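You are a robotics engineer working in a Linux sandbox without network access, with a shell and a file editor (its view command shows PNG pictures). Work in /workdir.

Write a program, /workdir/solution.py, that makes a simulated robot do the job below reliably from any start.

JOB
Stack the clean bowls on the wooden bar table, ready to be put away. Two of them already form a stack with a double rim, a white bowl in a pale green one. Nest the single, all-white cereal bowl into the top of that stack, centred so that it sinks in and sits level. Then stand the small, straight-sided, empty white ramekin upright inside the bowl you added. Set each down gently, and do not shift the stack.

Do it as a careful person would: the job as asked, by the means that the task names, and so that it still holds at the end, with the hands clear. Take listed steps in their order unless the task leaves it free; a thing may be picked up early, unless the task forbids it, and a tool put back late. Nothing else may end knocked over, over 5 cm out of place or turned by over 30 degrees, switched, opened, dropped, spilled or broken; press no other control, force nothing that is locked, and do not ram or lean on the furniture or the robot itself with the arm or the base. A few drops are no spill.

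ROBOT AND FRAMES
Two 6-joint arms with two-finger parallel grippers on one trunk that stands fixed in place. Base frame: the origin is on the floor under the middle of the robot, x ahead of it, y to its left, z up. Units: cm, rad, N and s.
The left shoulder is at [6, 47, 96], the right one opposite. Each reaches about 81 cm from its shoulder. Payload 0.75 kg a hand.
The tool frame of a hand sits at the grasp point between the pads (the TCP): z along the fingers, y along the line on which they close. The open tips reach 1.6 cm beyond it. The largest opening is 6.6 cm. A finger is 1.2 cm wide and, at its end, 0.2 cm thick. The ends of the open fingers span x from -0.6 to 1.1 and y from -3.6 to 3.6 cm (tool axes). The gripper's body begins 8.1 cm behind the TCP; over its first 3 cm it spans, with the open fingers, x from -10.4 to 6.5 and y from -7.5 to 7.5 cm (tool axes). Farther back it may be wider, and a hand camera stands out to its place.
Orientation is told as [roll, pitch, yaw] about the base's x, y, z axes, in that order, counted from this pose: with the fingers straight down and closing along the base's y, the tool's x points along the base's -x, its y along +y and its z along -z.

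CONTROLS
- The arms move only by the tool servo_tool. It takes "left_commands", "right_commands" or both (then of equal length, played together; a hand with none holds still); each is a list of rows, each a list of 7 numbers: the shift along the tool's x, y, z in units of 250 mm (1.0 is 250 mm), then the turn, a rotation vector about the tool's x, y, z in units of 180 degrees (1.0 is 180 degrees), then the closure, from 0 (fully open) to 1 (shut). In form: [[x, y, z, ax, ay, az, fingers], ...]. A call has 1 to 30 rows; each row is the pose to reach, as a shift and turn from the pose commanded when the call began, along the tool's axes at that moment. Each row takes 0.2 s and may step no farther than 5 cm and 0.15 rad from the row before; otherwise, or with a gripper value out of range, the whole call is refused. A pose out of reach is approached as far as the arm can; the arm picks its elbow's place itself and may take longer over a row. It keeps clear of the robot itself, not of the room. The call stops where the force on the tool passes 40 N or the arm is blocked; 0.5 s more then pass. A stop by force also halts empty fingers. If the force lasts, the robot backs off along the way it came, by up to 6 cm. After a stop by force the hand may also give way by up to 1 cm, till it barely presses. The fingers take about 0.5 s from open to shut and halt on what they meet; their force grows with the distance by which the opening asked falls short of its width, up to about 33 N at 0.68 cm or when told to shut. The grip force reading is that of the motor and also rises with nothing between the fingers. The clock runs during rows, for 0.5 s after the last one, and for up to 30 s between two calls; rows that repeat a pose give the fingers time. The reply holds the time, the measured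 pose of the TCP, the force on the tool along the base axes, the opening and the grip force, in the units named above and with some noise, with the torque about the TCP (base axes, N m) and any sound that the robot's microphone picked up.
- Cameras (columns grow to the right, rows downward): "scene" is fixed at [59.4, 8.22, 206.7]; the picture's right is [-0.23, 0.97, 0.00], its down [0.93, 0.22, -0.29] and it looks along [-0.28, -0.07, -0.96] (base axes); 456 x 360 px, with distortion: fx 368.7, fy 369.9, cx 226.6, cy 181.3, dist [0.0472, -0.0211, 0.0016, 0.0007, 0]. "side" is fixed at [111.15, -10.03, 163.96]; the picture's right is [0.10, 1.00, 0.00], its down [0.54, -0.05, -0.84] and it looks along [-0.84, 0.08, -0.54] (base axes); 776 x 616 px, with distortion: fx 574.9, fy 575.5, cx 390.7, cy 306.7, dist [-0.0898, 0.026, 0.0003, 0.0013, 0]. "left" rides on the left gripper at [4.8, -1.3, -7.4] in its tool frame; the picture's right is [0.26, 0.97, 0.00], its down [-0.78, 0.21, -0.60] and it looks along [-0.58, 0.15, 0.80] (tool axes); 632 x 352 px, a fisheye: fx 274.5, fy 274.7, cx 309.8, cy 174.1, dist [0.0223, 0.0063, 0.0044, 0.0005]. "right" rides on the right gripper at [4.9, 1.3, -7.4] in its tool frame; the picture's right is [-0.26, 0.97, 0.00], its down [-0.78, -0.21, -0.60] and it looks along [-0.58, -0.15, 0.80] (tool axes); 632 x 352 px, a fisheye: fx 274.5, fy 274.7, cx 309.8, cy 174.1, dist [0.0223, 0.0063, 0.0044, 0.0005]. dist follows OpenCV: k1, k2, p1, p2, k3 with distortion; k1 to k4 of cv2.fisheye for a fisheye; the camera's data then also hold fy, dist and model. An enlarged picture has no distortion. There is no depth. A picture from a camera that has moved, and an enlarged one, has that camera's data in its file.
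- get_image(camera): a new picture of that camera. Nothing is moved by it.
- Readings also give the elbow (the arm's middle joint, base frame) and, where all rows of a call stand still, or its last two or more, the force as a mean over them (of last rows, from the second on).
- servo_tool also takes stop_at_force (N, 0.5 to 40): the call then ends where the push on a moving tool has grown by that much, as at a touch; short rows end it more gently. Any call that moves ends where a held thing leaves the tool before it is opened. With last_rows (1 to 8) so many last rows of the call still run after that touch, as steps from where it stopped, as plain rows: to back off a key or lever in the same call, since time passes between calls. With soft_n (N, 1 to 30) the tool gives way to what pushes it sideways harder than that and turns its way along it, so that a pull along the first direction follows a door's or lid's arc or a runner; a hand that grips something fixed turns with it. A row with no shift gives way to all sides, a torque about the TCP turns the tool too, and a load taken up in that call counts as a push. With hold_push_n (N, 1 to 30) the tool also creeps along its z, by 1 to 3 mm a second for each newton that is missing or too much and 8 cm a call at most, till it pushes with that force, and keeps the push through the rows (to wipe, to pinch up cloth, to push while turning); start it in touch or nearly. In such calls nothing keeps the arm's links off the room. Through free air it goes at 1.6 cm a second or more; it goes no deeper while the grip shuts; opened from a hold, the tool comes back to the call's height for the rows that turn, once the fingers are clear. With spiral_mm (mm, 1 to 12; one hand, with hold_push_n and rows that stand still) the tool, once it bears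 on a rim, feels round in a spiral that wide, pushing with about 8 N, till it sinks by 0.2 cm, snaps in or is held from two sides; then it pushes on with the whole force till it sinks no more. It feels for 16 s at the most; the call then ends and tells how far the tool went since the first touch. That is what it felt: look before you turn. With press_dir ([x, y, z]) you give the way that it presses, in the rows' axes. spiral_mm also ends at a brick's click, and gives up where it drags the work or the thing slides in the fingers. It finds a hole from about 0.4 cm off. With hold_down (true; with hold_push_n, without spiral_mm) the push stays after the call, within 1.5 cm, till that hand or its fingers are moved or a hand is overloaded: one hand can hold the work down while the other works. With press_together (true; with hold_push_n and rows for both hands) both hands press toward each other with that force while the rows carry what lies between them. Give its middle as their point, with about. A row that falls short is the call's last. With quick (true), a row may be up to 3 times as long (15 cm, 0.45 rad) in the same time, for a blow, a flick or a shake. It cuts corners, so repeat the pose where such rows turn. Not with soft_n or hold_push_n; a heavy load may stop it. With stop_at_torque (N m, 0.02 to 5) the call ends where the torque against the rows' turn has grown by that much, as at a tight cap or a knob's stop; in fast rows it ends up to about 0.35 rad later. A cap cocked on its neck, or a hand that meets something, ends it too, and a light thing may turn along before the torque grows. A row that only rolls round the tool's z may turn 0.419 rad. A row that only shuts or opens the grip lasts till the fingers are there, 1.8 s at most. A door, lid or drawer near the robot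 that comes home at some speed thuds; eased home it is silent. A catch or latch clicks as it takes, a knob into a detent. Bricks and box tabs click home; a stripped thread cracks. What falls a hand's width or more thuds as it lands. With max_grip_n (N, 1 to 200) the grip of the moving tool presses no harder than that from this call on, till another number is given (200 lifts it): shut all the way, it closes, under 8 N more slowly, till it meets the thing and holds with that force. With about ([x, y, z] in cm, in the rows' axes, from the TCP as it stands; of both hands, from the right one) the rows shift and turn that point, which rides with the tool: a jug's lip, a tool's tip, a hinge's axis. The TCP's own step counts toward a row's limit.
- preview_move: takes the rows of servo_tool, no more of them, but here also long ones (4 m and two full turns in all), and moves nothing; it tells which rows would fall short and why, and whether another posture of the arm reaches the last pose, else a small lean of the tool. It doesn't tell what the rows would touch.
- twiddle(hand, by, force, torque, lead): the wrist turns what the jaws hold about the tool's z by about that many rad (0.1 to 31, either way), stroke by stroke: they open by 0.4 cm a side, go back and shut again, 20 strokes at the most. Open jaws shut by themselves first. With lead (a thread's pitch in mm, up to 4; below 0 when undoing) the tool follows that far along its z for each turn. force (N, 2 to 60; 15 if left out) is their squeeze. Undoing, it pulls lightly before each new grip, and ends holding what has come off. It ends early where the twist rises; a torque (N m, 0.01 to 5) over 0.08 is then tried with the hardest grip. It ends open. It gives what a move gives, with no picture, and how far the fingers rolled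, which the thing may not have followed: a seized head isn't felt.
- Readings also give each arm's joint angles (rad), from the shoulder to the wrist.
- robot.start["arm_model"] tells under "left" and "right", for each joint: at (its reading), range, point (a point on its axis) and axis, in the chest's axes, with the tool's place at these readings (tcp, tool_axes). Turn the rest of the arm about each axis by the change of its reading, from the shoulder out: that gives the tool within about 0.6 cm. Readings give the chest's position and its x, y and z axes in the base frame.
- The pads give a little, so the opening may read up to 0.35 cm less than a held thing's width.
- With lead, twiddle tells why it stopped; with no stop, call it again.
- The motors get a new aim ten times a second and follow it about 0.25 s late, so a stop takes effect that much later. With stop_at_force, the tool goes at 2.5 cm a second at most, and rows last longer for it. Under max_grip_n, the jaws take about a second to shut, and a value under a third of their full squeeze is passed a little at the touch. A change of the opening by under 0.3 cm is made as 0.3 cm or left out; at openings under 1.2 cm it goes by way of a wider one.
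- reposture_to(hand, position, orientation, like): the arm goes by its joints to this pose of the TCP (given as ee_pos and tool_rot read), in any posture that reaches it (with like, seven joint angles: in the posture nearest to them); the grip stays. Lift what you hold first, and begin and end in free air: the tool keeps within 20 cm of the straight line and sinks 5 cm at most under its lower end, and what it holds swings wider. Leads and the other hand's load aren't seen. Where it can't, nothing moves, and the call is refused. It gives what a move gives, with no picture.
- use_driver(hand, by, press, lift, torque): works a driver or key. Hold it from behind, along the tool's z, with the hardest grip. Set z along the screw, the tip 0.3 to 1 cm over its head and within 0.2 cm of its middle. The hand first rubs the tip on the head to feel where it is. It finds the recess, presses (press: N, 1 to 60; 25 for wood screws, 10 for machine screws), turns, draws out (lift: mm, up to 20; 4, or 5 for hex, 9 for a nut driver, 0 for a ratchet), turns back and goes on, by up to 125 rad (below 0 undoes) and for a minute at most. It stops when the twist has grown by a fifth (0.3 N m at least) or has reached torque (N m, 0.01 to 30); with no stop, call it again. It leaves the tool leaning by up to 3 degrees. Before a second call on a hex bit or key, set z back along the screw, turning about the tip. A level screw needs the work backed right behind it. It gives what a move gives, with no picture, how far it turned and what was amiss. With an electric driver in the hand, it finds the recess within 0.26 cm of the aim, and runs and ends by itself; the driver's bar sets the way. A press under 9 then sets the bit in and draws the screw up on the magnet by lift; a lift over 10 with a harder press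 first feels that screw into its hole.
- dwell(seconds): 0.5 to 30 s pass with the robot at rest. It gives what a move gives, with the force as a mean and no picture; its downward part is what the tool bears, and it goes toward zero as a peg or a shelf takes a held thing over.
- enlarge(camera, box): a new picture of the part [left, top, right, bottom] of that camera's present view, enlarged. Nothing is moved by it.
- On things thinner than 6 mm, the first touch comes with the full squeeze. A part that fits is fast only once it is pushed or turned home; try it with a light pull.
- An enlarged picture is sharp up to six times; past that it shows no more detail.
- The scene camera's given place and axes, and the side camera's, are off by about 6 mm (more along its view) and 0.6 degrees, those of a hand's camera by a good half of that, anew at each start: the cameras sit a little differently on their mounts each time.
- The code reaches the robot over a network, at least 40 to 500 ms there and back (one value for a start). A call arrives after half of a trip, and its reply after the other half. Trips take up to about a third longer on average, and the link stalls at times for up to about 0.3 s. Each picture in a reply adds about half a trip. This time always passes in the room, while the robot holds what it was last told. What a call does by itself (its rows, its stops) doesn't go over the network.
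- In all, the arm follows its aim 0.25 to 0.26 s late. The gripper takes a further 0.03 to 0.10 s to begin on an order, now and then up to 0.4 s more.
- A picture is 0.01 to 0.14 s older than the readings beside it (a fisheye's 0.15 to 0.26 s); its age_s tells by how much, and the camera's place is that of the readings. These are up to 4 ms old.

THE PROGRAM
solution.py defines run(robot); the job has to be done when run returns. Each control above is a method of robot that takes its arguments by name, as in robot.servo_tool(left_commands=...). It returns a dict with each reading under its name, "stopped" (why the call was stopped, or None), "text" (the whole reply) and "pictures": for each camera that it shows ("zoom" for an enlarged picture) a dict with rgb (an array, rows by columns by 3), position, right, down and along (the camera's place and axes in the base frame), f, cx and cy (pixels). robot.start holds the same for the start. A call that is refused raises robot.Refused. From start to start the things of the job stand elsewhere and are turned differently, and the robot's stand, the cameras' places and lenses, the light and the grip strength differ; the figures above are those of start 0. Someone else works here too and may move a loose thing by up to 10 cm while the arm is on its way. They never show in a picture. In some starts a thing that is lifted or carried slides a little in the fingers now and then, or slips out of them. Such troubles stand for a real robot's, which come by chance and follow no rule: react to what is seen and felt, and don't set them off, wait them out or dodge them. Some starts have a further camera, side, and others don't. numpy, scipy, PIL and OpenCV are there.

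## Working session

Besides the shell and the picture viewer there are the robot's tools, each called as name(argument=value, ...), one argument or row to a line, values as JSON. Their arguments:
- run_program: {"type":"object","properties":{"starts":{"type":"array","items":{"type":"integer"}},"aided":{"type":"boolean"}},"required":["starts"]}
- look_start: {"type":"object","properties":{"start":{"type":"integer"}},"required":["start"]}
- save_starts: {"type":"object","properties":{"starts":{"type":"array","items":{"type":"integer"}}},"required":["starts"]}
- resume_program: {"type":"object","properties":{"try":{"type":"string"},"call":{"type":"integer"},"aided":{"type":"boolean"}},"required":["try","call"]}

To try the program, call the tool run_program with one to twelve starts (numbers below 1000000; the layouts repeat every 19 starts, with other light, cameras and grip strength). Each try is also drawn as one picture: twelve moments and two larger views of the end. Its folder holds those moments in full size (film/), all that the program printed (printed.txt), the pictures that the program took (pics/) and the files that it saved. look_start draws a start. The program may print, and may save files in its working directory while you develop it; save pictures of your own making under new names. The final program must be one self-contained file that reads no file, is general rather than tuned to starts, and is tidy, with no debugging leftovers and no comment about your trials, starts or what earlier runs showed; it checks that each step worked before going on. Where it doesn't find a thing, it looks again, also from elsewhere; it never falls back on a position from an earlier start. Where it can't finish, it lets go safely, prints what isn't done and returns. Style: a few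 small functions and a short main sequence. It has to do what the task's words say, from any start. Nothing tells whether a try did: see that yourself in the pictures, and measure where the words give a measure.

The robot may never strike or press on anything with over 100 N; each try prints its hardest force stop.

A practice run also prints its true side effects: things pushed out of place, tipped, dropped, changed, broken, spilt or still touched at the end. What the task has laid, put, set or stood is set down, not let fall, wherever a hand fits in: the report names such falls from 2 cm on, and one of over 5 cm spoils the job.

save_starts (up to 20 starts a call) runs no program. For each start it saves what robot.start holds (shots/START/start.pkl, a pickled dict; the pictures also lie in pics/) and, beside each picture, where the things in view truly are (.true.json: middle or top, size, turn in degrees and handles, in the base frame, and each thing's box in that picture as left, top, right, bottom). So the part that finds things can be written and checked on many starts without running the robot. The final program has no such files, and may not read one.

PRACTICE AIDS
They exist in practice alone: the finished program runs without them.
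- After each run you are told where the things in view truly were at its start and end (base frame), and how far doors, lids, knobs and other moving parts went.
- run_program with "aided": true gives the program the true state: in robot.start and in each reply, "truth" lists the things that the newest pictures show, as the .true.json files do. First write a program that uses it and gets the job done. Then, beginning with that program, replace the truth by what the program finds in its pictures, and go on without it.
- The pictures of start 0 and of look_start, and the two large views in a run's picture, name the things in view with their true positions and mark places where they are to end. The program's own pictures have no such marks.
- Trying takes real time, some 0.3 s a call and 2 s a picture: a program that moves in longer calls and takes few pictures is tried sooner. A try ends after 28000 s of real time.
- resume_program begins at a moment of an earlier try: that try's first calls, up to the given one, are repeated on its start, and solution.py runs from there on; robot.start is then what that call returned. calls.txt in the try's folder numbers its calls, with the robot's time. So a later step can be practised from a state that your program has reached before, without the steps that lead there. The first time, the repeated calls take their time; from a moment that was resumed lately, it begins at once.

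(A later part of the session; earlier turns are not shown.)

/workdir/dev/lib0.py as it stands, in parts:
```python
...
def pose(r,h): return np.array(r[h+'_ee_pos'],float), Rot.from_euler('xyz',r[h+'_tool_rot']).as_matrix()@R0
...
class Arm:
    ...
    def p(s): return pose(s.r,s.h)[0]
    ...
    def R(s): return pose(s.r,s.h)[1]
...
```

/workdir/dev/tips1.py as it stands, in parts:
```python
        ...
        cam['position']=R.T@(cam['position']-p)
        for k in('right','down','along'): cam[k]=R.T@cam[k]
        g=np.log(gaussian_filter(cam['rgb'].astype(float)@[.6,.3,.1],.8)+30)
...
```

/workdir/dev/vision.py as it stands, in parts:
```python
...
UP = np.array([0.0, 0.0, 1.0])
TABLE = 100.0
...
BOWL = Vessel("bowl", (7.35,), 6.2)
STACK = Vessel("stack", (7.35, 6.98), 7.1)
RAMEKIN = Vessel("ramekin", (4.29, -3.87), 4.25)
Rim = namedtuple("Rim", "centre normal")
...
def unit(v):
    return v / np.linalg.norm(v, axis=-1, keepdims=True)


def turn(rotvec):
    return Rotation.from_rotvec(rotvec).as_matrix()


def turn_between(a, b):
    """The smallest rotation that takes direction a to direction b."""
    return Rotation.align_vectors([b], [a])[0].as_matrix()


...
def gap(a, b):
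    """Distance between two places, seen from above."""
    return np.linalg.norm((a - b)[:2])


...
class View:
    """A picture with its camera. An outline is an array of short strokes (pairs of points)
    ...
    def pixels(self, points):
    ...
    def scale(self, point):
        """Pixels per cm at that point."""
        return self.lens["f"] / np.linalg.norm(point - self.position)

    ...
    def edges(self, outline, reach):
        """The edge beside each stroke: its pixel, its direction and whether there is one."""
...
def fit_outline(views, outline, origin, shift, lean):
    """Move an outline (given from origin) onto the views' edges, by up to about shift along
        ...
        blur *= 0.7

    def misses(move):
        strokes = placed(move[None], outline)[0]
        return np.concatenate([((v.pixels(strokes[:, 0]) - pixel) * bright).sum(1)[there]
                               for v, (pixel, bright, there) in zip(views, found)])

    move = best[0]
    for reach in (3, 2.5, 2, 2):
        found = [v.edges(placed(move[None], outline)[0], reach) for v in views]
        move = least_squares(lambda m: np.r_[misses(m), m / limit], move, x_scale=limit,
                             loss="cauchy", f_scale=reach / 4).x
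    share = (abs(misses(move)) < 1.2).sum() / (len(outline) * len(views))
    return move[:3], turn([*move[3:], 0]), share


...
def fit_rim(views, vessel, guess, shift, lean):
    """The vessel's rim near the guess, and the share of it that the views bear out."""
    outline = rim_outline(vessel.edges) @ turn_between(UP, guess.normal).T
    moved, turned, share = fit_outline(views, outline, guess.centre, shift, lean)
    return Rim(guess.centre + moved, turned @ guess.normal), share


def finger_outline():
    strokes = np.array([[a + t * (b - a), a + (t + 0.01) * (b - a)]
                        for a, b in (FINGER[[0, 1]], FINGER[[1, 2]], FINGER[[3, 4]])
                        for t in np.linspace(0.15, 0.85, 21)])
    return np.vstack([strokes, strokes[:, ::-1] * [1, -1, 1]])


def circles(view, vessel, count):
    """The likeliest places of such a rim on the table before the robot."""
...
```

View /workdir/m1.png

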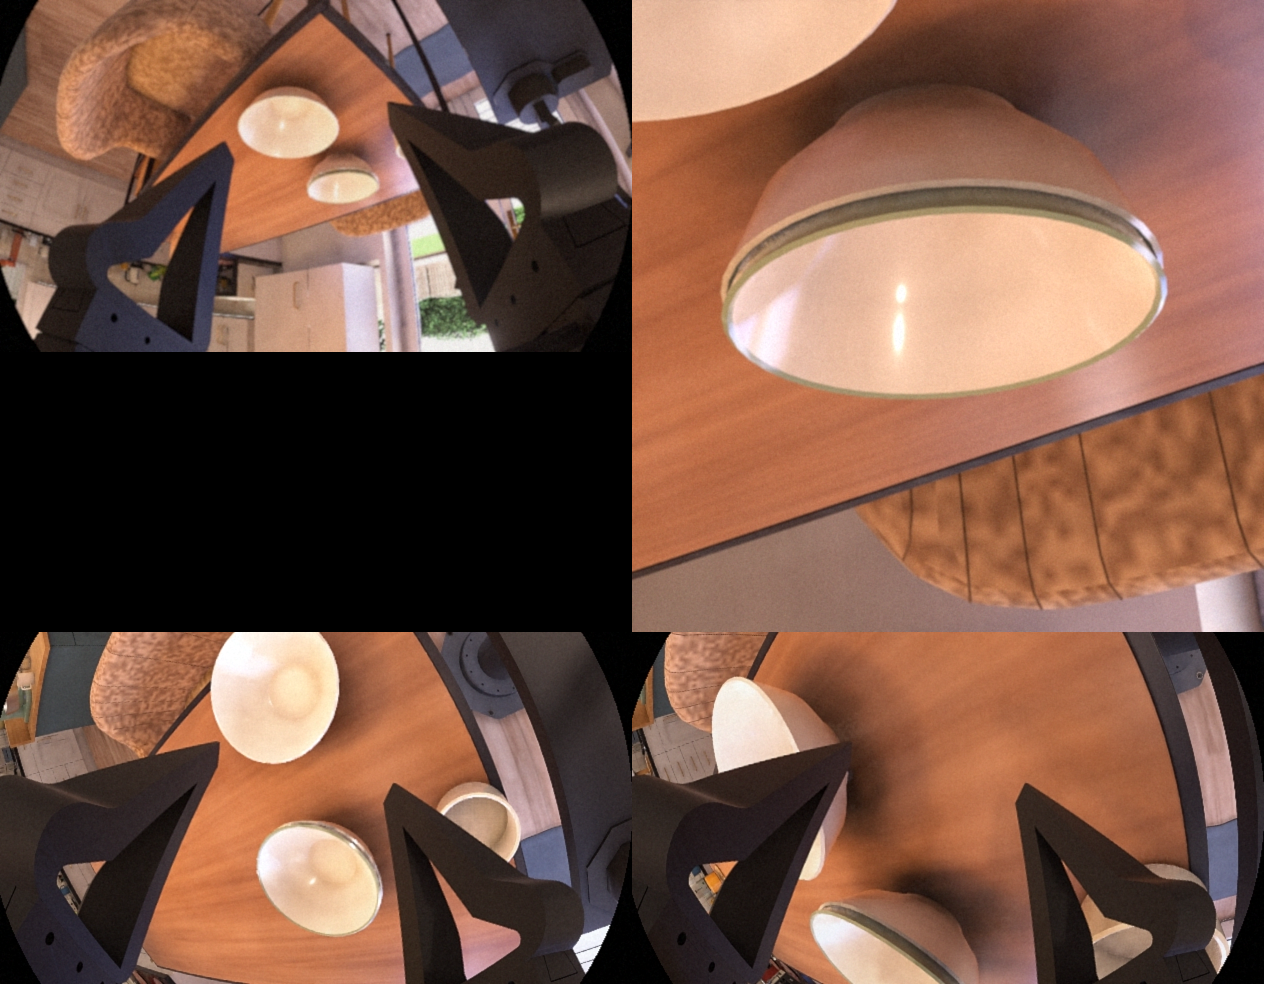

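```bash
cd /workdir/dev; python3 - <<'EOF'
s=open('vision.py').read()
s=s.replace('''        move = least_squares(lambda m: np.r_[misses(m), m / limit], move, x_scale=limit,
                             loss="cauchy", f_scale=reach / 4).x
''','''        weight = 1 / np.hypot(1, misses(move) * 3 / reach)
        move = least_squares(lambda m: np.r_[weight * misses(m), m / limit], move, x_scale=limit).x
''').replace("for reach in (3, 2.5, 2, 2):","for reach in (3, 3, 2.5, 2, 2, 2):")
open('vision.py','w').write(s)
EOF
cat > motion.py <<'EOF'


# ---------------------------------------------------------------- moving

class Trouble(Exception):
    pass


class Arm:
    def __init__(self, robot, side):
        self.robot, self.side = robot, side
        self.shoulder = np.add(robot.start["chest position"], robot.start["arm_model"][side]["point"][1])
        self.closure = 0.0
        self.mount = np.zeros(3)
        self.read(robot.start)
        self.home = self.position, self.axes

    def read(self, reply):
        self.position = np.array(reply[self.side + "_ee_pos"], float)
        self.axes = Rotation.from_euler("xyz", reply[self.side + "_tool_rot"]).as_matrix() * [-1, 1, -1]
        self.width = reply[self.side + "_width"]

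    def play(self, rows):
        reply = self.robot.servo_tool(**{self.side + "_commands": np.array(rows, float).tolist()})
        self.read(reply)
        if reply["stopped"]:
            raise Trouble(reply["stopped"])

    def move(self, position, axes=None, pace=2.5):
        shift = self.axes.T @ (position - self.position)
        spin = Rotation.from_matrix(self.axes.T @ (self.axes if axes is None else axes)).as_rotvec()
        count = int(min(29, 2 + max(np.linalg.norm(shift) / pace, np.linalg.norm(spin) / 0.09)))
        parts = (1 - np.cos(np.pi * np.r_[1:count + 1, count] / count)) / 2
        self.play([[*shift * part / 25, *spin * part / np.pi, self.closure] for part in parts])

    def jaws(self, *widths):
        closures = np.clip(1 - np.array(widths) / 6.6, 0, 1)
        self.closure = closures[-1]
        self.play([[0] * 6 + [c] for c in closures])

    def view(self):
        view = View(self.robot.get_image(camera=self.side)["pictures"][self.side])
        view.position += self.axes @ self.mount
        return view

    def calibrate(self):
        shift, _, share = fit_outline([self.view()], finger_outline() @ self.axes.T, self.position, 1.3, 0)
        if share > 0.7:
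            self.mount -= self.axes.T @ shift
        print("   mount", self.mount, share)
        return share > 0.7

    def stretch(self, position, axes):
        return np.linalg.norm(position - HAND * axes[:, 2] - self.shoulder)

    def lift_needed(self, position, axes):
        return next((a for a in np.arange(0, 0.55, 0.02) if self.stretch(position, axes @ turn([a, 0, 0])) < REACH), 0.55)


Grip = namedtuple("Grip", "radius slope lean depth")
GRIPS = {BOWL: Grip(7.2, np.radians(25), 0.0, 1.3), RAMEKIN: Grip(4.08, 0.0, np.radians(40), 1.6)}
HAND = 20.0
REACH = 57.0
HAND_CORNERS = np.array([[0.3, 3.6, 1.6], [0, 5.2, -2], [0, 6.8, -5], [-3, 7.5, -8.1], [3, 7.5, -8.1],
                         [-10.4, 2.2, -8.1], [6.5, 2.5, -7.4]])


def grip_pose(arm, vessel, rim, swing=0.0, extra=0.0):
    grip = GRIPS[vessel]
    aside = 0.9 * np.arctan2(HAND * np.sin(grip.lean), grip.radius)
    out = turn(UP * (aside + swing)) @ unit((arm.shoulder - rim.centre) * [1, 1, 0])
    lying = turn_between(UP, rim.normal)
    axes = lying @ np.column_stack([np.cross(UP, out), out, -UP]) @ turn([grip.slope + extra, 0, 0]) @ turn([0, grip.lean, 0])
    return rim.centre + lying @ out * grip.radius + axes @ [-0.3, 0, grip.depth - 1.6], axes


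def choose_grip(arm, vessel, rim, others):
    choices = []
    for swing in np.radians(np.arange(-60, 11 if vessel is RAMEKIN else 61, 10)):
        extra = arm.lift_needed(*grip_pose(arm, vessel, rim, swing))
        position, axes = grip_pose(arm, vessel, rim, swing, extra)
        corners = position + np.vstack([HAND_CORNERS, HAND_CORNERS * [1, -1, 1]]) @ axes.T
        room = min(max(gap(c, other.centre) - kind.edges[0], c[2] - other.centre[2])
                   for c in corners for kind, other in others.items())
        choices.append((0.3 * abs(swing) + extra + max(0, 2.5 - room), swing, extra, room))
    print("   choice", min(choices))
    return min(choices)[1:3]


def zoom(robot, camera, view, centre, radius=10.0):
    height, width = view.grey.shape
    middle, half = view.pixels(centre), radius * view.scale(centre)
    box = np.clip([middle - half, middle + half], 0, [width, height]).round().astype(int)
    return View(robot.enlarge(camera=camera, box=box.ravel().tolist())["pictures"]["zoom"])


def survey(robot, wanted, known):
    found = dict(known)
    for camera in [c for c in ("scene", "side") if c in robot.start["pictures"]]:
        view = View(robot.get_image(camera=camera)["pictures"][camera])
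        for shape, kinds in ((BOWL, {BOWL, STACK}), (RAMEKIN, {RAMEKIN})):
            for place in circles(view, shape, 4):
                if not kinds & wanted - set(found) or any(gap(place, rim.centre) < 9 for rim in found.values()):
                    continue
                close = [zoom(robot, camera, view, place, shape.edges[0] + 3)]
                rim, share = fit_rim(close, shape, Rim(place, UP), 2.0, 0.02)
                if share < 0.5:
                    continue
                kind = shape
                if shape is BOWL:
                    double, share = fit_rim(close, STACK, Rim(place, UP), 2.0, 0.02)
                    kind, rim = (STACK, double) if share > 0.6 else (BOWL, rim)
                found.setdefault(kind, Rim(rim.centre, UP))
        if wanted <= set(found):
            return found
    raise Trouble("not found")


class Watch:
    def __init__(self, robot, vessel, rim):
        self.robot, self.cameras = robot, {}
        for camera in [c for c in robot.start["pictures"] if c != "left"]:
            view = View(robot.get_image(camera=camera)["pictures"][camera])
            seen = rim
            if camera == "right":
                seen, _ = fit_rim([view], vessel, rim, 8, 0.13)
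            seen, share = fit_rim([zoom(robot, camera, view, seen.centre)], vessel, seen, 3, 0.06 if camera == "right" else 0.01)
            if share > 0.5:
                level = turn_between(seen.normal, UP)
                offset = rim.centre - level @ seen.centre
                self.cameras[camera] = view, level, offset

    def views(self, centre, radius):
        views = []
        for camera, (whole, level, offset) in self.cameras.items():
            view = zoom(self.robot, camera, whole, level.T @ (centre - offset), radius)
            view.position, view.axes = level @ view.position + offset, view.axes @ level.T
            views.append(view)
        return views


def post(arm, target):
    position = np.array([30.0, -40.0, 128.0])
    out = unit((position - target) * [1, 1, 0])
    axes = np.column_stack([out, np.cross(out, UP), -UP]) @ turn([0, -np.radians(32), 0])
    arm.move(position, axes, pace=3)


def park(arm):
    arm.move(arm.position - 4 * arm.axes[:, 2], pace=1)
    arm.move(np.r_[(arm.position + 8 * unit(arm.shoulder - arm.position))[:2], max(118, arm.position[2])], pace=2)
    arm.jaws(6.6)
    arm.move(*arm.home, pace=3)


def pick(arm, vessel, things):
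    rim = things[vessel]
    choice = choose_grip(arm, vessel, rim, {k: r for k, r in things.items() if k is not vessel})
    position, axes = grip_pose(arm, vessel, rim, *choice)
    position = position - 10 * axes[:, 2]
    position[2] = TABLE + 17
    arm.move(position, axes, pace=3)
    arm.calibrate()
    rim, share = fit_rim([arm.view()], vessel, rim, 5, 0.15)
    for back in (3.5, 0, 0, 0, 0):
        if share < 0.3:
            raise Trouble("lost")
        position, axes = grip_pose(arm, vessel, rim, *choice)
        miss = axes.T @ (position - arm.position)
        print("   miss", miss, np.degrees(Rotation.from_matrix(axes.T @ arm.axes).as_rotvec()))
        if np.all(abs(miss) < [0.35, 0.35, 0.15]):
            break
        arm.move(position - back * axes[:, 2], axes, pace=1.5)
        rim, share = fit_rim([arm.view()], vessel, rim, 1.8, 0.06)
    arm.jaws(3, 2, 1.2, 0, 0)
    arm.move(arm.position + 2.0 * UP, pace=0.6)
    return in_hand(arm, vessel)


def in_hand(arm, vessel):
    upright = Rim(np.zeros(3), UP)
    position, axes = grip_pose(arm, vessel, upright)
    guess = Rim(arm.position - arm.axes @ axes.T @ position, arm.axes @ axes.T @ UP)
    rim, share = fit_rim([arm.view()], vessel, guess, 1.5, 0.2)
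    held = Rim(arm.axes.T @ (rim.centre - arm.position), arm.axes.T @ rim.normal)
    print("   held", *held, "nominal", -axes.T @ position, axes.T @ UP, share)
    return held


def carry(arm, vessel, held, watch, target, seat):
    over = target + UP * (vessel.height + 2.0)
    centre = arm.position + arm.axes @ held.centre
    _, axes = grip_pose(arm, vessel, Rim(over, UP))
    axes = turn_between(axes @ held.normal, UP) @ axes
    beside = over + min(gap(centre, over), 14.5) * unit((centre - over) * [1, 1, 0])
    position = beside - axes @ held.centre
    arm.move(position, axes @ turn([arm.lift_needed(position, axes), 0, 0]), pace=1.5)
    arm.move(over - axes @ held.centre, axes, pace=1.5)
    rim, share = fit_rim(watch.views(over, 12), vessel, Rim(over, UP), 3.5, 0.15)
    for height in [over[2] - target[2] - 1.5] + seat:
        goal = target + UP * height
        axes = turn_between(rim.normal, UP) @ arm.axes
        arm.move(arm.position + (arm.axes - axes) @ held.centre + goal - rim.centre, axes, pace=1.0)
        rim, share = fit_rim(watch.views(goal, vessel.edges[0] + 3), vessel, Rim(goal, UP), 1.2, 0.06)
        print("   at", height, rim.centre - goal, rim.normal)
    held = in_hand(arm, vessel)
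    arm.jaws(0.3, 0.7, 1.1, 1.5)
    fit_rim(watch.views(goal, vessel.edges[0] + 3), vessel, Rim(goal, UP), 1.2, 0.06)
    arm.move(arm.position - 3 * arm.axes[:, 2] + UP, pace=0.8)
    park(arm)
    rim, share = fit_rim(watch.views(goal, vessel.edges[0] + 3), vessel, Rim(goal, UP), 1.2, 0.06)
    print("   end", rim.centre - target, rim.normal)
    return rim


def run(robot):
    left, right = Arm(robot, "left"), Arm(robot, "right")
    things = survey(robot, {BOWL, STACK, RAMEKIN}, {})
    stack = things[STACK].centre
    post(right, stack)
    watch = Watch(robot, STACK, Rim(stack, UP))
    for vessel, seat in ((BOWL, [4.5, 2.8, 2.0, 1.5]), (RAMEKIN, [3.0, 1.5, 0.8])):
        for attempt in range(4):
            try:
                if attempt or vessel is RAMEKIN:
                    things = survey(robot, {vessel}, {k: r for k, r in things.items() if k is not vessel})
                held = pick(left, vessel, things)
                things[vessel] = carry(left, vessel, held, watch, stack, seat)
                stack = things[vessel].centre
                break
            except Trouble as trouble:
                print("TROUBLE", trouble)
                park(left)
EOF
cat vision.py motion.py wrap.py > ../solution.py
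```

```text
(no output)
```

run_program(
  starts=[0],
  aided=true,
)

```text
start 0: the program ran to its end; ended at 158 s after 96 calls; force stops 0; side effects: none; picture: runs/004_start0/film.png
truly, at the start (base frame, cm): cereal bowl middle [45.0, -3.0, 103.1], turned 90.0 degrees; pantry bowl top [51.0, 17.0, 100.5], turned 90.0 degrees; ramekin middle [33.8, 18.4, 102.1], turned -4.0 degrees; sage bowl middle [51.0, 17.0, 104.0], turned 90.0 degrees; cereal bowl middle [51.0, 17.0, 103.1], turned 90.0 degrees
truly, at the end (base frame, cm): cereal bowl middle [51.1, 16.9, 105.8], turned 105.0 degrees; pantry bowl top [51.0, 17.0, 100.5], turned 90.0 degrees; ramekin middle [51.0, 16.8, 106.2], turned 5.0 degrees; sage bowl middle [51.0, 17.0, 104.1], turned 90.0 degrees; cereal bowl middle [51.0, 17.0, 103.1], turned 90.0 degrees
8 g33.1 
#71 t118.5 l n12 d[  5.57 -12.11   5.87] p[46.7, 16.18, 116.19] F18 w0.48 g32.8 
  fit[carry] ramekin [('scene', 72), ('side', 73)] c[ 49.3   18.89 117.48] n[-0.09  0.16] share 0.67 | true [50.0, 17.9, 115.4] tilt 10 yaw 5.0 err [-0.52  0.65 -0.  ]
#74 t123.2 l n7 d[-1.52 -0.22  3.92] p[48.07, 15.06, 112.4] F21 w0.48 g33.3 
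  fit[carry] ramekin [('scene', 75), ('side', 76)] c[ 50.6   17.47 113.44] n[0. 0.] share 0.67 | true [51.1, 16.7, 111.3] tilt 0 yaw 4.0 err [-0.5   0.76  0.02]
   at 4.75 [-0.01 -0.21 -0.14] [0. 0. 1.]
#77 t127.1 l n4 d[-1.06  0.01  1.25] p[48.13, 15.04, 110.49] F11 w0.48 g33.0 
  fit[carry] ramekin [('scene', 78), ('side', 79)] c[ 50.73  17.47 111.5 ] n[ 0.01 -0.  ] share 0.67 | true [51.2, 16.8, 109.3] tilt 1 yaw 4.0 err [-0.49  0.68  0.08]
   at 3.0 [ 0.13 -0.2  -0.33] [ 0.01 -0.    1.  ]
#80 t131.0 l n4 d[-0.86  0.09  0.86] p[48.16, 15.08, 108.79] F14 w0.48 g33.3 
  fit[carry] ramekin [('scene', 81), ('side', 82)] c[ 50.79  17.55 109.82] n[ 0.01 -0.01] share 0.66 | true [51.2, 16.9, 107.7] tilt 1 yaw 4.0 err [-0.43  0.67 -0.  ]
   at 1.5 [ 0.19 -0.12 -0.51] [ 0.01 -0.01  1.  ]
#83 t134.7 l n3 d[-0.29  0.11  0.07] p[48.16, 15.16, 107.9] F20 w0.46 g32.9 
  fit[carry] ramekin [('scene', 84), ('side', 85)] c[ 50.8   17.67 108.95] n[ 0.01 -0.01] share 0.65 | true [51.2, 17.0, 106.8] tilt 1 yaw 5.0 err [-0.43  0.69  0.03]
   at 0.8 [ 0.2  -0.01 -0.68] [ 0.01 -0.01  1.  ]
  fit[in_hand] ramekin [('left', 86)] c[ 51.63  16.9  108.15] n[ 0.02 -0.12] share 0.66 | true [51.2, 17.0, 106.8] tilt 1 yaw 5.0 err [ 0.38  0.15 -0.75]
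   held [ 0.25 -3.87  0.2 ] [ 0.64 -0.03 -0.77] nominal [ 0.3  -4.08  0.  ] [ 0.64  0.   -0.77] 0.6583333333333333
#87 t139.8 l n4 d[0. 0. 0.] p[48.13, 15.19, 108.18] F18 w1.49 g0.1 
  fit[carry] ramekin [('scene', 88), ('side', 89)] c[ 50.62  17.71 108.37] n[0.05 0.09] share 0.75 | true [51.0, 16.8, 106.2] tilt 6 yaw 5.0 err [-0.48  0.72  0.06]
#90 t144.4 l n7 d[ 0.55 -0.08 -3.83] p[46.98, 16.44, 111.31] F8 w1.49 g0.0 
#91 t146.8 l n7 d[ 0. -0. -4.] p[45.68, 18.39, 114.7] F8 w1.49 g0.0 
#92 t149.2 l n7 d[-3.79  2.71 -6.71] p[39.5, 22.69, 118.63] F14 w1.49 g0.1 
#93 t150.5 l n1 d[0. 0. 0.] p[39.5, 22.76, 118.65] F10 w6.6 g0.0 
#94 t156.7 l n26 d[-22.97  -4.2  -11.89] p[29.98, 47.32, 115.94] F11 w6.6 g0.0 
  fit[carry] ramekin [('scene', 95), ('side', 96)] c[ 50.63  17.7  108.38] n[0.05 0.09] share 0.96 | true [51.0, 16.8, 106.2] tilt 6 yaw 5.0 err [-0.47  0.72  0.07]
   end [ 0.03  0.02 -0.45] [0.05 0.09 1.  ]
```

```bash
cd /workdir/runs/004_start0; sed -e "s/('scene', /(s/g; s/('side', /(d/g; s/('left', /(l/g; s/('right', /(r/g; s/  */ /g" printed.txt | head -92 | cut -c1-200
```

```text
 fit[survey] bowl [(s2)] c[ 44.66 -2.17 105.99] n[ 0.01 -0. ] share 1.00 | true [45.0, -3.0, 103.1] tilt 0 yaw 90.0 err [-0.36 0.84 -0.21]
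 fit[survey] stack [(s2)] c[ 44.83 -1.93 108.63] n[-0. -0.] share 0.33 | true [51.0, 17.0, 104.0] tilt 0 yaw 90.0 err [ -6.16 -18.93 1.53]
 fit[survey] bowl [(s3)] c[ 50.57 17.7 107.03] n[ 0.01 -0.01] share 1.00 | true [45.0, -3.0, 103.1] tilt 0 yaw 90.0 err [ 5.53 20.74 0.83]
 fit[survey] stack [(s3)] c[ 50.56 17.71 107. ] n[ 0.01 -0.01] share 1.00 | true [51.0, 17.0, 104.0] tilt 0 yaw 90.0 err [-0.47 0.74 -0.1 ]
 fit[survey] ramekin [(s4)] c[ 33.38 19.11 104. ] n[ 0.01 -0. ] share 0.98 | true [33.8, 18.4, 102.1] tilt 0 yaw -4.0 err [-0.44 0.71 -0.22]
#5 t9.5 r n17 d[ 0.14 7.02 -12.19] p[29.81, -40.03, 128.02] F21 w6.6 g0.0 
 fit[__init__] stack [(s7)] c[ 50.56 17.71 107.02] n[ 0.01 -0. ] share 1.00 | true [51.0, 17.0, 104.0] tilt 0 yaw 90.0 err [-0.46 0.72 -0.08]
 fit[__init__] stack [(r8)] c[ 51.55 14.61 111.39] n[ 0.06 -0.07] share 0.76 | true [51.0, 17.0, 104.0] tilt 0 yaw 90.0 err [ 0.37 -2.18 4.3 ]
 fit[__init__] stack [(r9)] c[ 52.75 17. 110.59] n[ 0.03 -0.06] share 0.48 | true [51.0, 17.0, 104.0] tilt 0 yaw 90.0 err [1.65 0.18 3.49]
 fit[__init__] stack [(d11)] c[ 51.37 17.3 107.04] n[-0. 0.] share 0.83 | true [51.0, 17.0, 104.0] tilt 0 yaw 90.0 err [ 0.38 0.29 -0.06]
 choice (np.float64(0.0), np.float64(0.0), np.float64(0.0), np.float64(4.73423461286638))
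#12 t20.7 l n16 d[ -7.74 -39.93 -1.23] p[37.79, 7.23, 116.73] F24 w6.6 g0.1 
 mount [0.43 0.16 0.07] 0.9444444444444444
 fit[pick] bowl [(l14)] c[ 45.96 -1.46 104.73] n[-0.03 -0.1 ] share 0.68 | true [45.0, -3.0, 103.1] tilt 0 yaw 90.0 err [ 1.04 1.84 -1.46]
 miss [-0.13 -0.08 12.23] [ 2.74 4.37 -0.47]
#15 t25.2 l n8 d[-0.8 0.33 8.69] p[40.59, 4.96, 109.11] F6 w6.6 g0.0 
 fit[pick] bowl [(l16)] c[ 45.72 -2.15 104.92] n[-0.03 -0.1 ] share 0.53 | true [45.0, -3.0, 103.1] tilt 0 yaw 90.0 err [ 0.81 1.14 -1.26]
 miss [ 0.51 -0.07 3.75] [ 0.35 0.06 -0.55]
#17 t28.3 l n5 d[ 0.5 -0.05 3.75] p[41.22, 3.8, 105.65] F7 w6.6 g0.0 
 fit[pick] bowl [(l18)] c[ 45.58 -2.51 105.01] n[-0.03 -0.1 ] share 0.51 | true [45.0, -3.0, 103.1] tilt 0 yaw 90.0 err [ 0.68 0.79 -1.18]
 miss [ 0.27 -0.35 0.06] [-0.08 -0.34 -0.71]
#19 t31.7 l n5 d[0. 0. 0.] p[41.21, 3.74, 105.55] F4 w0.53 g33.1 
#20 t33.9 l n6 d[-0.17 -0.74 -1.85] p[41.22, 3.72, 106.7] F28 w0.53 g33.1 
 fit[in_hand] bowl [(l21)] c[ 45.04 -2.33 106.04] n[-0.05 -0.09] share 0.43 | true [44.5, -2.8, 104.1] tilt 1 yaw 87.0 err [ 0.7 0.76 -1.15]
 held [ 0.92 -6.44 3.05] [ 0.02 -0.39 -0.92] nominal [ 0.3 -6.53 3.34] [ 0. -0.42 -0.91] 0.43333333333333335
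#22 t37.5 l n9 d[-3.72 0.39 -9.23] p[41.57, 7.75, 113.7] F21 w0.53 g32.5 
#23 t41.1 l n13 d[-14.12 3.8 -4.04] p[45.24, 22.77, 115.71] F16 w0.53 g32.8 
 fit[carry] bowl [(s24), (d25)] c[ 49.91 18.52 116.57] n[0. 0.12] share 0.91 | true [50.4, 17.5, 113.6] tilt 7 yaw 105.0 err [-0.49 0.66 -0.11]
#26 t45.1 l n5 d[ 0.29 -0. 2.57] p[45.45, 22.43, 114.62] F22 w0.53 g33.3 
 fit[carry] bowl [(s27), (d28)] c[ 50.05 18.11 114.91] n[-0.02 0.01] share 0.92 | true [50.6, 17.4, 111.9] tilt 1 yaw 105.0 err [-0.49 0.67 -0.09]
 at 6.700000000000003 [-0.51 0.4 1.21] [-0.02 0.01 1. ]
#29 t49.1 l n6 d[0.26 0.56 3.26] p[45.85, 21.99, 111.74] F5 w0.53 g33.9 
 fit[carry] bowl [(s30), (d31)] c[ 50.49 17.69 111.81] n[-0. -0.] share 0.92 | true [50.9, 17.0, 108.8] tilt 0 yaw 105.0 err [-0.4 0.7 -0.09]
 at 4.5 [-0.07 -0.02 0.31] [-0. -0. 1.]
#32 t52.8 l n4 d[0.09 0.64 1.88] p[45.93, 21.86, 109.61] F7 w0.53 g33.2 
 fit[carry] bowl [(s33), (d34)] c[ 50.62 17.56 109.62] n[ 0. -0.] share 0.90 | true [51.0, 16.9, 106.6] tilt 1 yaw 105.0 err [-0.39 0.67 -0.08]
 at 2.8 [ 0.06 -0.15 -0.18] [ 0. -0. 1.]
#35 t56.3 l n3 d[-0.05 0.35 0.58] p[45.97, 21.92, 108.58] F12 w0.5 g32.9 
 fit[carry] bowl [(s36), (d37)] c[ 50.64 17.65 108.83] n[-0.01 0.01] share 0.90 | true [51.1, 16.9, 105.8] tilt 1 yaw 105.0 err [-0.42 0.71 -0.07]
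 at 2.0 [ 0.08 -0.06 -0.17] [-0.01 0.01 1. ]
#38 t59.8 l n3 d[0.01 0.16 0.17] p[45.93, 21.95, 108.61] F10 w0.53 g33.2 
 fit[carry] bowl [(s39), (d40)] c[ 50.62 17.67 108.84] n[-0.01 0.01] share 0.91 | true [51.1, 16.9, 105.8] tilt 1 yaw 105.0 err [-0.45 0.73 -0.06]
 at 1.5 [ 0.06 -0.04 0.33] [-0.01 0.01 1. ]
 fit[in_hand] bowl [(l41)] c[ 51.32 17.31 107.95] n[-0. -0.09] share 0.44 | true [51.1, 16.9, 105.8] tilt 1 yaw 105.0 err [ 0.24 0.69 -0.94]
 held [ 0.98 -6.44 2.93] [ 0.01 -0.38 -0.93] nominal [ 0.3 -6.53 3.34] [ 0. -0.42 -0.91] 0.44166666666666665
#42 t64.5 l n4 d[0. 0. 0.] p[45.93, 21.96, 108.64] F11 w1.49 g0.0 
 fit[carry] bowl [(s43), (d44)] c[ 50.6 17.68 108.83] n[-0.01 0.01] share 0.91 | true [51.1, 16.9, 105.8] tilt 1 yaw 105.0 err [-0.47 0.74 -0.07]
#45 t68.7 l n7 d[-0.07 -0.33 -3.94] p[45.22, 22.29, 111.15] F8 w1.49 g0.0 
#46 t71.0 l n7 d[-0. -0. -4.] p[44.03, 22.82, 115.02] F7 w1.49 g0.0 
#47 t73.2 l n6 d[-0.13 6.08 -5.12] p[37.88, 26.71, 118.54] F17 w1.49 g0.2 
#48 t74.7 l n1 d[0. 0. 0.] p[37.75, 26.74, 118.49] F8 w6.55 g0.0 
#49 t78.7 l n14 d[-12.54 17.76 -2.35] p[29.99, 47.31, 116.02] F13 w6.55 g0.0 
 fit[carry] bowl [(s50), (d51)] c[ 50.6 17.68 108.83] n[-0.01 0.01] share 0.99 | true [51.1, 16.9, 105.8] tilt 1 yaw 105.0 err [-0.47 0.75 -0.07]
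 end [ 0.04 -0.03 1.83] [-0.01 0.01 1. ]
 fit[survey] ramekin [(s53)] c[ 33.37 19.11 103.99] n[ 0.01 -0. ] share 0.97 | true [33.8, 18.4, 102.1] tilt 0 yaw -4.0 err [-0.45 0.72 -0.23]
 choice (np.float64(0.0), np.float64(0.0), np.float64(0.0), np.float64(8.645702768905469))
#54 t89.3 l n25 d[ 2.86 -23.3 -0.58] p[26.99, 23.94, 116.75] F13 w6.55 g0.0 
 mount [0.41 0.13 0.03] 0.7936507936507936
 fit[pick] ramekin [(l56)] c[ 34.35 19.94 102.78] n[ 0. -0.1] share 0.86 | true [33.8, 18.4, 102.1] tilt 0 yaw -4.0 err [ 0.54 1.74 -1.43]
 miss [-3.1 -0.87 15.26] [-2.53 4.67 0.99]
#57 t94.7 l n11 d[-4.06 -1.32 11.42] p[29.51, 20.51, 106.02] F7 w6.55 g0.0 
 fit[pick] ramekin [(l58)] c[ 34.15 18.75 103.22] n[-0. -0.1] share 0.86 | true [33.8, 18.4, 102.1] tilt 0 yaw -4.0 err [ 0.35 0.56 -0.99]
 miss [0.69 0.42 4.25] [ 1.32 0.99 -0.92]
#59 t97.7 l n5 d[0.61 0.53 4.26] p[30.1, 17.69, 102.57] F7 w6.55 g0.0 
 fit[pick] ramekin [(l60)] c[ 34.17 18.36 103.52] n[-0.01 -0.1 ] share 0.75 | true [33.8, 18.4, 102.1] tilt 0 yaw -4.0 err [ 0.39 0.17 -0.69]
 miss [ 0.75 -0.01 -0.23] [-0.02 -0.89 -0.71]
#61 t100.2 l n3 d[ 0.75 -0.01 -0.24] p[30.27, 17.28, 102.95] F11 w6.55 g0.1 
 fit[pick] ramekin [(l62)] c[ 34.18 18.4 103.57] n[-0.01 -0.1 ] share 0.71 | true [33.8, 18.4, 102.1] tilt 0 yaw -4.0 err [ 0.4 0.2 -0.64]
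 miss [ 0.18 -0. -0.22] [-0.3 -0.22 -0.3 ]
#63 t102.9 l n3 d[ 0.18 -0. -0.23] p[30.32, 17.26, 103.03] F6 w6.55 g0.1 
 fit[pick] ramekin [(l64)] c[ 34.22 18.43 103.56] n[-0.01 -0.1 ] share 0.72 | true [33.8, 18.4, 102.1] tilt 0 yaw -4.0 err [ 0.43 0.23 -0.65]
 miss [ 0.09 -0. -0.18] [-0. -0.27 0.13]
#65 t105.6 l n3 d[ 0.09 -0. -0.18] p[30.28, 17.18, 103.16] F5 w6.55 g0.1 
 fit[pick] ramekin [(l66)] c[ 34.2 18.42 103.53] n[-0.01 -0.1 ] share 0.72 | true [33.8, 18.4, 102.1] tilt 0 yaw -4.0 err [ 0.42 0.23 -0.68]
#67 t108.9 l n5 d[0. 0. 0.] p[30.37, 17.23, 103.27] F6 w0.48 g33.3 
#68 t111.2 l n6 d[ 1.14 -0.07 -1.64] p[30.31, 17.18, 104.55] F10 w0.48 g33.3 
 fit[in_hand] ramekin [(l69)] c[ 34.33 18.02 104.62] n[ 0.09 -0.14] share 0.60 | true [33.6, 18.0, 103.3] tilt 3 yaw -7.0 err [ 0.54 0.31 -0.78]
 held [ 0.43 -4.07 0.34] [ 0.68 -0.06 -0.73] nominal [ 0.3 -4.08 0. ] [ 0.64 0. -0.77] 0.6
#70 t115.1 l n9 d[ 6.93 -1.92 -7.61] p[32.31, 16.35, 114.5] F9 w0.48 g33.1 
#71 t118.5 l n12 d[ 5.57 -12.11 5.87] p[46.7, 16.18, 116.19] F18 w0.48 g32.8 
 fit[carry] ramekin [(s72), (d73)] c[ 49.3 18.89 117.48] n[-0.09 0.16] share 0.67 | true [50.0, 17.9, 115.4] tilt 10 yaw 5.0 err [-0.52 0.65 -0. ]
#74 t123.2 l n7 d[-1.52 -0.22 3.92] p[48.07, 15.06, 112.4] F21 w0.48 g33.3 
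 fit[carry] ramekin [(s75), (d76)] c[ 50.6 17.47 113.44] n[0. 0.] share 0.67 | true [51.1, 16.7, 111.3] tilt 0 yaw 4.0 err [-0.5 0.76 0.02]
 at 4.75 [-0.01 -0.21 -0.14] [0. 0. 1.]
#77 t127.1 l n4 d[-1.06 0.01 1.25] p[48.13, 15.04, 110.49] F11 w0.48 g33.0 
 fit[carry] ramekin [(s78), (d79)] c[ 50.73 17.47 111.5 ] n[ 0.01 -0. ] share 0.67 | true [51.2, 16.8, 109.3] tilt 1 yaw 4.0 err [-0.49 0.68 0.08]
 at 3.0 [ 0.13 -0.2 -0.33] [ 0.01 -0. 1. ]
#80 t131.0 l n4 d[-0.86 0.09 0.86] p[48.16, 15.08, 108.79] F14 w0.48 g33.3 
 fit[carry] ramekin [(s81), (d82)] c[ 50.79 17.55 109.82] n[ 0.01 -0.01] share 0.66 | true [51.2, 16.9, 107.7] tilt 1 yaw 4.0 err [-0.43 0.67 -0. ]
 at 1.5 [ 0.19 -0.12 -0.51] [ 0.01 -0.01 1. ]
#83 t134.7 l n3 d[-0.29 0.11 0.07] p[48.16, 15.16, 107.9] F20 w0.46 g32.9 
 fit[carry] ramekin [(s84), (d85)] c[ 50.8 17.67 108.95] n[ 0.01 -0.01] share 0.65 | true [51.2, 17.0, 106.8] tilt 1 yaw 5.0 err [-0.43 0.69 0.03]
```

View /workdir/runs/004_start0/film.png

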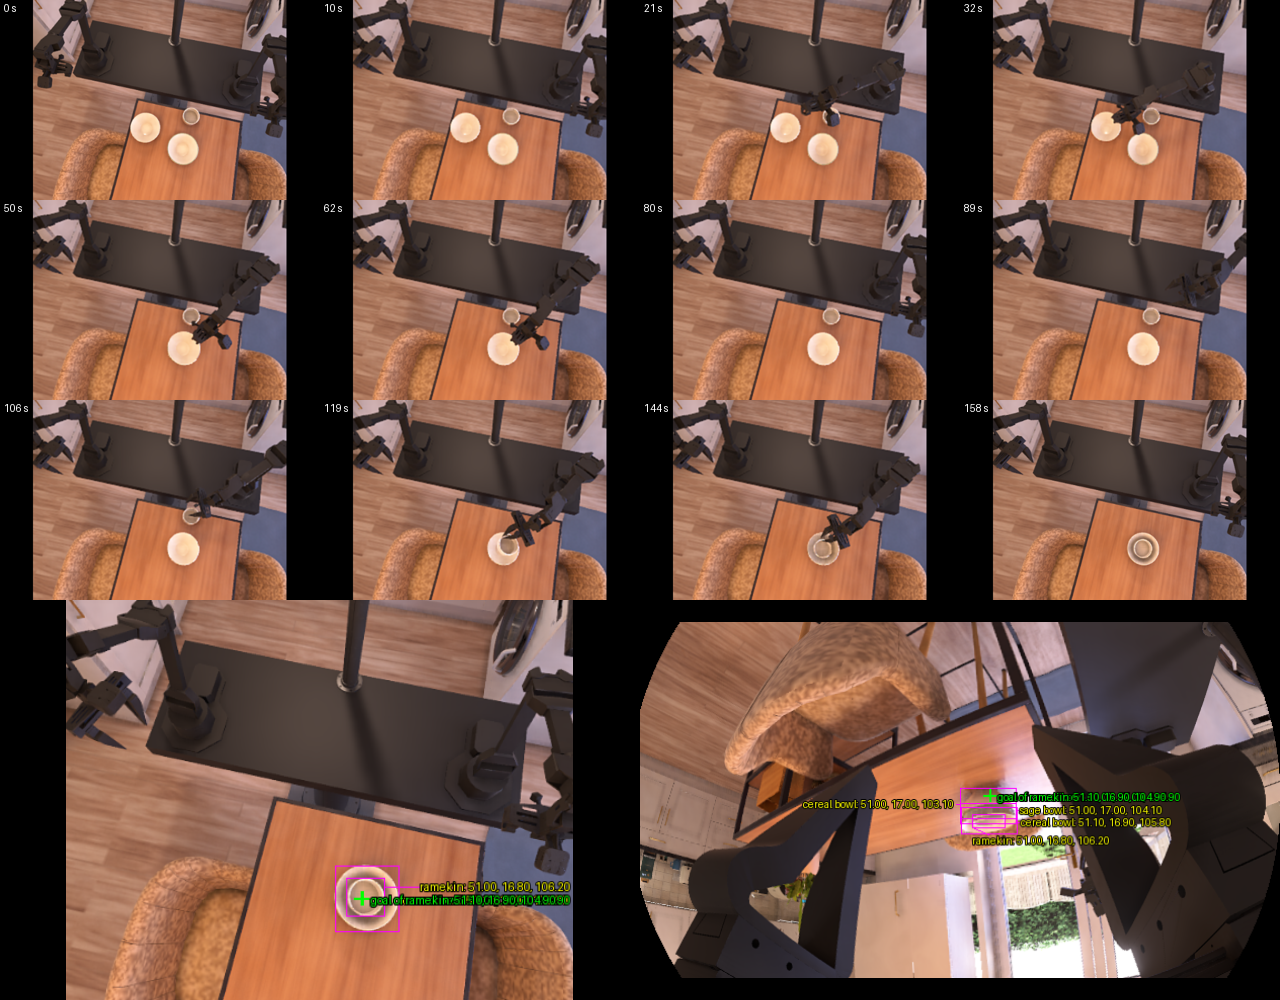

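```bash
cd /workdir/dev; cat lib0.py > ../solution.py; cat >> ../solution.py <<'EOF'
def run(robot):
    class A(Arm):
        def __init__(s): s.robot=robot; s.h='left'; s.r=robot.start; s.grip=1.0
        def rows(s,rows,tag='',**kw):
            s.r=robot.servo_tool(left_commands=[list(map(float,x)) for x in rows],**kw); return s.r
        def go(s,p,R=None,n=4):
            p0,Rc=pose(s.r,s.h); R=Rc if R is None else R
            d=Rc.T@(np.asarray(p,float)-p0); w=Rot.from_matrix(Rc.T@R).as_rotvec()
            f=(1-np.cos(np.pi*np.r_[1:n+1,n]/n))/2
            return s.rows([list(d*k/25)+list(w*k/np.pi)+[1] for k in f])
    L=A()
    def T():
        r=L.r
        if not r.get('truth'): r=robot.get_image(camera='side')
        t=r['truth']; return t[0],[x for x in t if x['name']=='sage bowl'][0]
    def show(tag):
        b,s=T(); print(tag,'z',round(L.p[2],2),'F',L.r['left_ft_force'],'bowl',b['centre'],b['yaw'],b['tilt'],'sage',s['centre'],s['yaw'],s['tilt'],L.r['stopped'] or '')
    robot.get_image(camera='side'); L.go(L.p); show('start')
    for k in range(11):
        b,s=T(); c=np.array(b['centre'])
        Q=Rot.from_rotvec(UP*np.radians(-4 if k else 0)).as_matrix()
        off=L.R@[0.95,-6.44,3.0]
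        L.go(L.p+off-Q@off+[51,17,106.5]-c,Q@L.R)
        b,s=T(); L.go(L.p+[51,17,105.1]-np.array(b['centre']),n=5); show('down')
        L.go(L.p-[0,0,.25],n=2); show('  nudge')
        L.go(L.p+[0,0,1.6])
EOF
```

```text
(no output)
```

resume_program(
  try="004_start0",
  call=32,
  aided=true,
)

```text
start 0: the program ran to its end; ended at 141 s after 46 calls; force stops 0; side effects: cereal bowl is still touched; picture: runs/005_start0/film.png
truly, at the start (base frame, cm): cereal bowl middle [45.0, -3.0, 103.1], turned 90.0 degrees; pantry bowl top [51.0, 17.0, 100.5], turned 90.0 degrees; ramekin middle [33.8, 18.4, 102.1], turned -4.0 degrees; sage bowl middle [51.0, 17.0, 104.0], turned 90.0 degrees; cereal bowl middle [51.0, 17.0, 103.1], turned 90.0 degrees
truly, at the end (base frame, cm): cereal bowl middle [51.0, 17.0, 106.5], turned 64.0 degrees; pantry bowl top [51.2, 17.1, 100.5], turned 92.0 degrees; ramekin middle [33.8, 18.4, 102.1], turned -4.0 degrees; sage bowl middle [51.2, 17.1, 104.1], turned 92.0 degrees; cereal bowl middle [51.2, 17.1, 103.1], turned 92.0 degrees
start z 109.53 F [2.1, -1.1, 2.6] bowl [51.0, 16.9, 106.6] 105.0 1 sage [51.0, 17.0, 104.0] 90.0 0 
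down z 108.53 F [8.7, -6.2, 14.5] bowl [51.2, 16.9, 105.8] 105.0 1 sage [51.1, 16.9, 104.1] 90.0 0 
  nudge z 108.52 F [8.7, -5.9, 14.2] bowl [51.2, 16.9, 105.9] 105.0 1 sage [51.1, 16.9, 104.1] 90.0 0 
down z 108.49 F [3.5, -1.2, 7.6] bowl [51.3, 16.9, 105.8] 101.0 1 sage [51.2, 16.9, 104.1] 90.0 1 
  nudge z 108.41 F [3.7, -1.9, 9.3] bowl [51.3, 16.8, 105.8] 101.0 1 sage [51.2, 16.9, 104.1] 90.0 0 
down z 108.25 F [9.5, -6.9, 12.1] bowl [51.2, 16.9, 105.6] 97.0 1 sage [51.2, 16.9, 104.1] 90.0 0 
  nudge z 108.22 F [10.0, -7.0, 11.2] bowl [51.2, 16.9, 105.6] 97.0 1 sage [51.2, 16.9, 104.1] 91.0 0 
down z 108.16 F [4.0, -1.6, 5.9] bowl [51.3, 17.0, 105.5] 94.0 1 sage [51.1, 17.1, 104.1] 92.0 0 
  nudge z 108.12 F [8.1, -4.7, 13.8] bowl [51.3, 17.0, 105.5] 94.0 1 sage [51.1, 17.1, 104.1] 92.0 0 
down z 108.11 F [3.3, -0.5, 7.0] bowl [51.3, 17.0, 105.5] 90.0 1 sage [51.1, 17.1, 104.1] 92.0 0 
  nudge z 108.08 F [6.6, -2.5, 13.3] bowl [51.3, 17.0, 105.5] 90.0 2 sage [51.1, 17.1, 104.1] 92.0 0 
down z 108.09 F [7.9, -3.6, 12.0] bowl [51.3, 17.0, 105.6] 86.0 2 sage [51.1, 17.0, 104.1] 92.0 0 
  nudge z 108.07 F [7.7, -2.4, 13.7] bowl [51.3, 17.0, 105.6] 86.0 2 sage [51.2, 17.0, 104.1] 92.0 0 
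down z 108.13 F [8.3, -3.4, 12.1] bowl [51.3, 16.9, 105.8] 82.0 3 sage [51.2, 17.0, 104.1] 91.0 0 
  nudge z 108.09 F [8.2, -2.6, 15.1] bowl [51.3, 16.9, 105.8] 82.0 3 sage [51.2, 17.0, 104.1] 91.0 0 
down z 108.26 F [5.8, -2.2, 12.4] bowl [51.3, 16.9, 105.9] 77.0 2 sage [51.2, 17.0, 104.1] 91.0 0 
  nudge z 108.22 F [8.1, -3.4, 14.8] bowl [51.3, 16.9, 105.9] 77.0 2 sage [51.2, 17.0, 104.1] 91.0 0 
down z 108.26 F [10.8, -2.8, 13.5] bowl [51.3, 16.9, 105.9] 74.0 3 sage [51.2, 17.0, 104.1] 91.0 0 
  nudge z 108.21 F [10.2, -3.9, 15.1] bowl [51.3, 16.8, 105.9] 73.0 3 sage [51.2, 16.9, 104.1] 90.0 0 
down z 108.18 F [11.6, -4.5, 13.8] bowl [51.3, 16.9, 105.9] 69.0 2 sage [51.2, 17.0, 104.1] 90.0 0 
  nudge z 108.11 F [12.5, -5.0, 14.4] bowl [51.3, 16.9, 105.9] 69.0 3 sage [51.2, 17.0, 104.1] 91.0 0 
down z 108.08 F [9.2, -2.9, 11.9] bowl [51.3, 16.9, 105.8] 65.0 2 sage [51.2, 17.0, 104.1] 91.0 0 
  nudge z 108.03 F [11.8, -4.4, 14.1] bowl [51.3, 16.9, 105.8] 65.0 3 sage [51.2, 17.0, 104.1] 91.0 0
```

```bash
cd /workdir/dev; python3 - <<'EOF'
s=open('../solution.py').read()
s=s[:s.index("    for k in range(11):")]
s+='''    for it in range(2):
        b,s=T(); c=np.array(b['centre'])
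        Q=Rot.from_rotvec(UP*np.radians(YAW-b['yaw'])).as_matrix()
        off=L.R@[0.95,-6.44,3.0]
        L.go(L.p+off-Q@off+[51,17,107-.5*it]-c,Q@L.R,n=10); show('turned')
    for k in range(8):
        z=T()[0]['centre'][2]
        L.go(L.p-[0,0,.25],n=2); show('  nudge')
        if k>1 and z-T()[0]['centre'][2]<.05: break
    for w in(.7,1.1,1.5):
        L.rows([[0]*6+[1-w/6.6]]); show(f'open {w} {L.r["left_width"]}')
    L.rows([[0,0,-k/25,0,0,0,1-1.5/6.6] for k in(.3,1,2,3,4)]); show('out')
'''
open('exp_yaw.py','w').write(s)
EOF
sed 's/YAW/90/' exp_yaw.py > ../solution.py
```

```text
(no output)
```

resume_program(
  try="004_start0",
  call=32,
  aided=true,
)

```text
start 0: the program ran to its end; ended at 76 s after 13 calls; force stops 0; side effects: none; picture: runs/006_start0/film.png
truly, at the start (base frame, cm): cereal bowl middle [45.0, -3.0, 103.1], turned 90.0 degrees; pantry bowl top [51.0, 17.0, 100.5], turned 90.0 degrees; ramekin middle [33.8, 18.4, 102.1], turned -4.0 degrees; sage bowl middle [51.0, 17.0, 104.0], turned 90.0 degrees; cereal bowl middle [51.0, 17.0, 103.1], turned 90.0 degrees
truly, at the end (base frame, cm): cereal bowl middle [51.2, 16.9, 105.1], turned 89.0 degrees; pantry bowl top [51.2, 16.8, 100.5], turned 89.0 degrees; ramekin middle [33.8, 18.4, 102.1], turned -4.0 degrees; sage bowl middle [51.2, 16.8, 104.1], turned 89.0 degrees; cereal bowl middle [51.2, 16.8, 103.1], turned 89.0 degrees
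start z 109.53 F [2.1, -1.1, 2.6] bowl [51.0, 16.9, 106.6] 105.0 1 sage [51.0, 17.0, 104.0] 90.0 0 
turned z 109.75 F [-13.1, 6.9, -10.6] bowl [51.3, 17.1, 107.1] 91.0 1 sage [51.0, 17.0, 104.0] 90.0 0 
turned z 109.13 F [4.7, -2.2, 3.9] bowl [51.2, 17.1, 106.4] 90.0 1 sage [51.0, 17.0, 104.0] 90.0 0 
  nudge z 108.9 F [5.3, -2.8, 4.1] bowl [51.3, 17.1, 106.2] 90.0 1 sage [51.0, 17.0, 104.0] 90.0 0 
  nudge z 108.64 F [4.9, -2.9, 4.1] bowl [51.3, 17.0, 106.0] 90.0 1 sage [51.0, 17.0, 104.0] 90.0 0 
  nudge z 108.37 F [5.6, -3.1, 4.2] bowl [51.3, 17.0, 105.7] 90.0 1 sage [51.0, 17.0, 104.0] 90.0 0 
  nudge z 108.11 F [6.7, -4.1, 8.0] bowl [51.2, 17.0, 105.5] 90.0 1 sage [51.0, 17.0, 104.1] 90.0 0 
  nudge z 108.11 F [9.3, -5.4, 11.8] bowl [51.2, 17.0, 105.5] 90.0 2 sage [51.0, 17.0, 104.1] 90.0 0 
open 0.7 0.67 z 108.17 F [1.5, -1.0, 1.6] bowl [51.2, 16.9, 105.1] 89.0 1 sage [51.2, 16.8, 104.1] 89.0 0 
open 1.1 1.08 z 108.14 F [1.6, 0.0, 3.3] bowl [51.2, 16.9, 105.1] 89.0 0 sage [51.2, 16.8, 104.1] 89.0 0 
open 1.5 1.46 z 108.13 F [-0.6, 1.2, -0.6] bowl [51.2, 16.9, 105.1] 89.0 0 sage [51.2, 16.8, 104.1] 89.0 0 
out z 110.56 F [0.6, -1.4, -7.8] bowl [51.2, 16.9, 105.1] 89.0 0 sage [51.2, 16.8, 104.1] 89.0 0
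```

```bash
cd /workdir/dev; sed 's/YAW/131/' exp_yaw.py > ../solution.py
```

```text
(no output)
```

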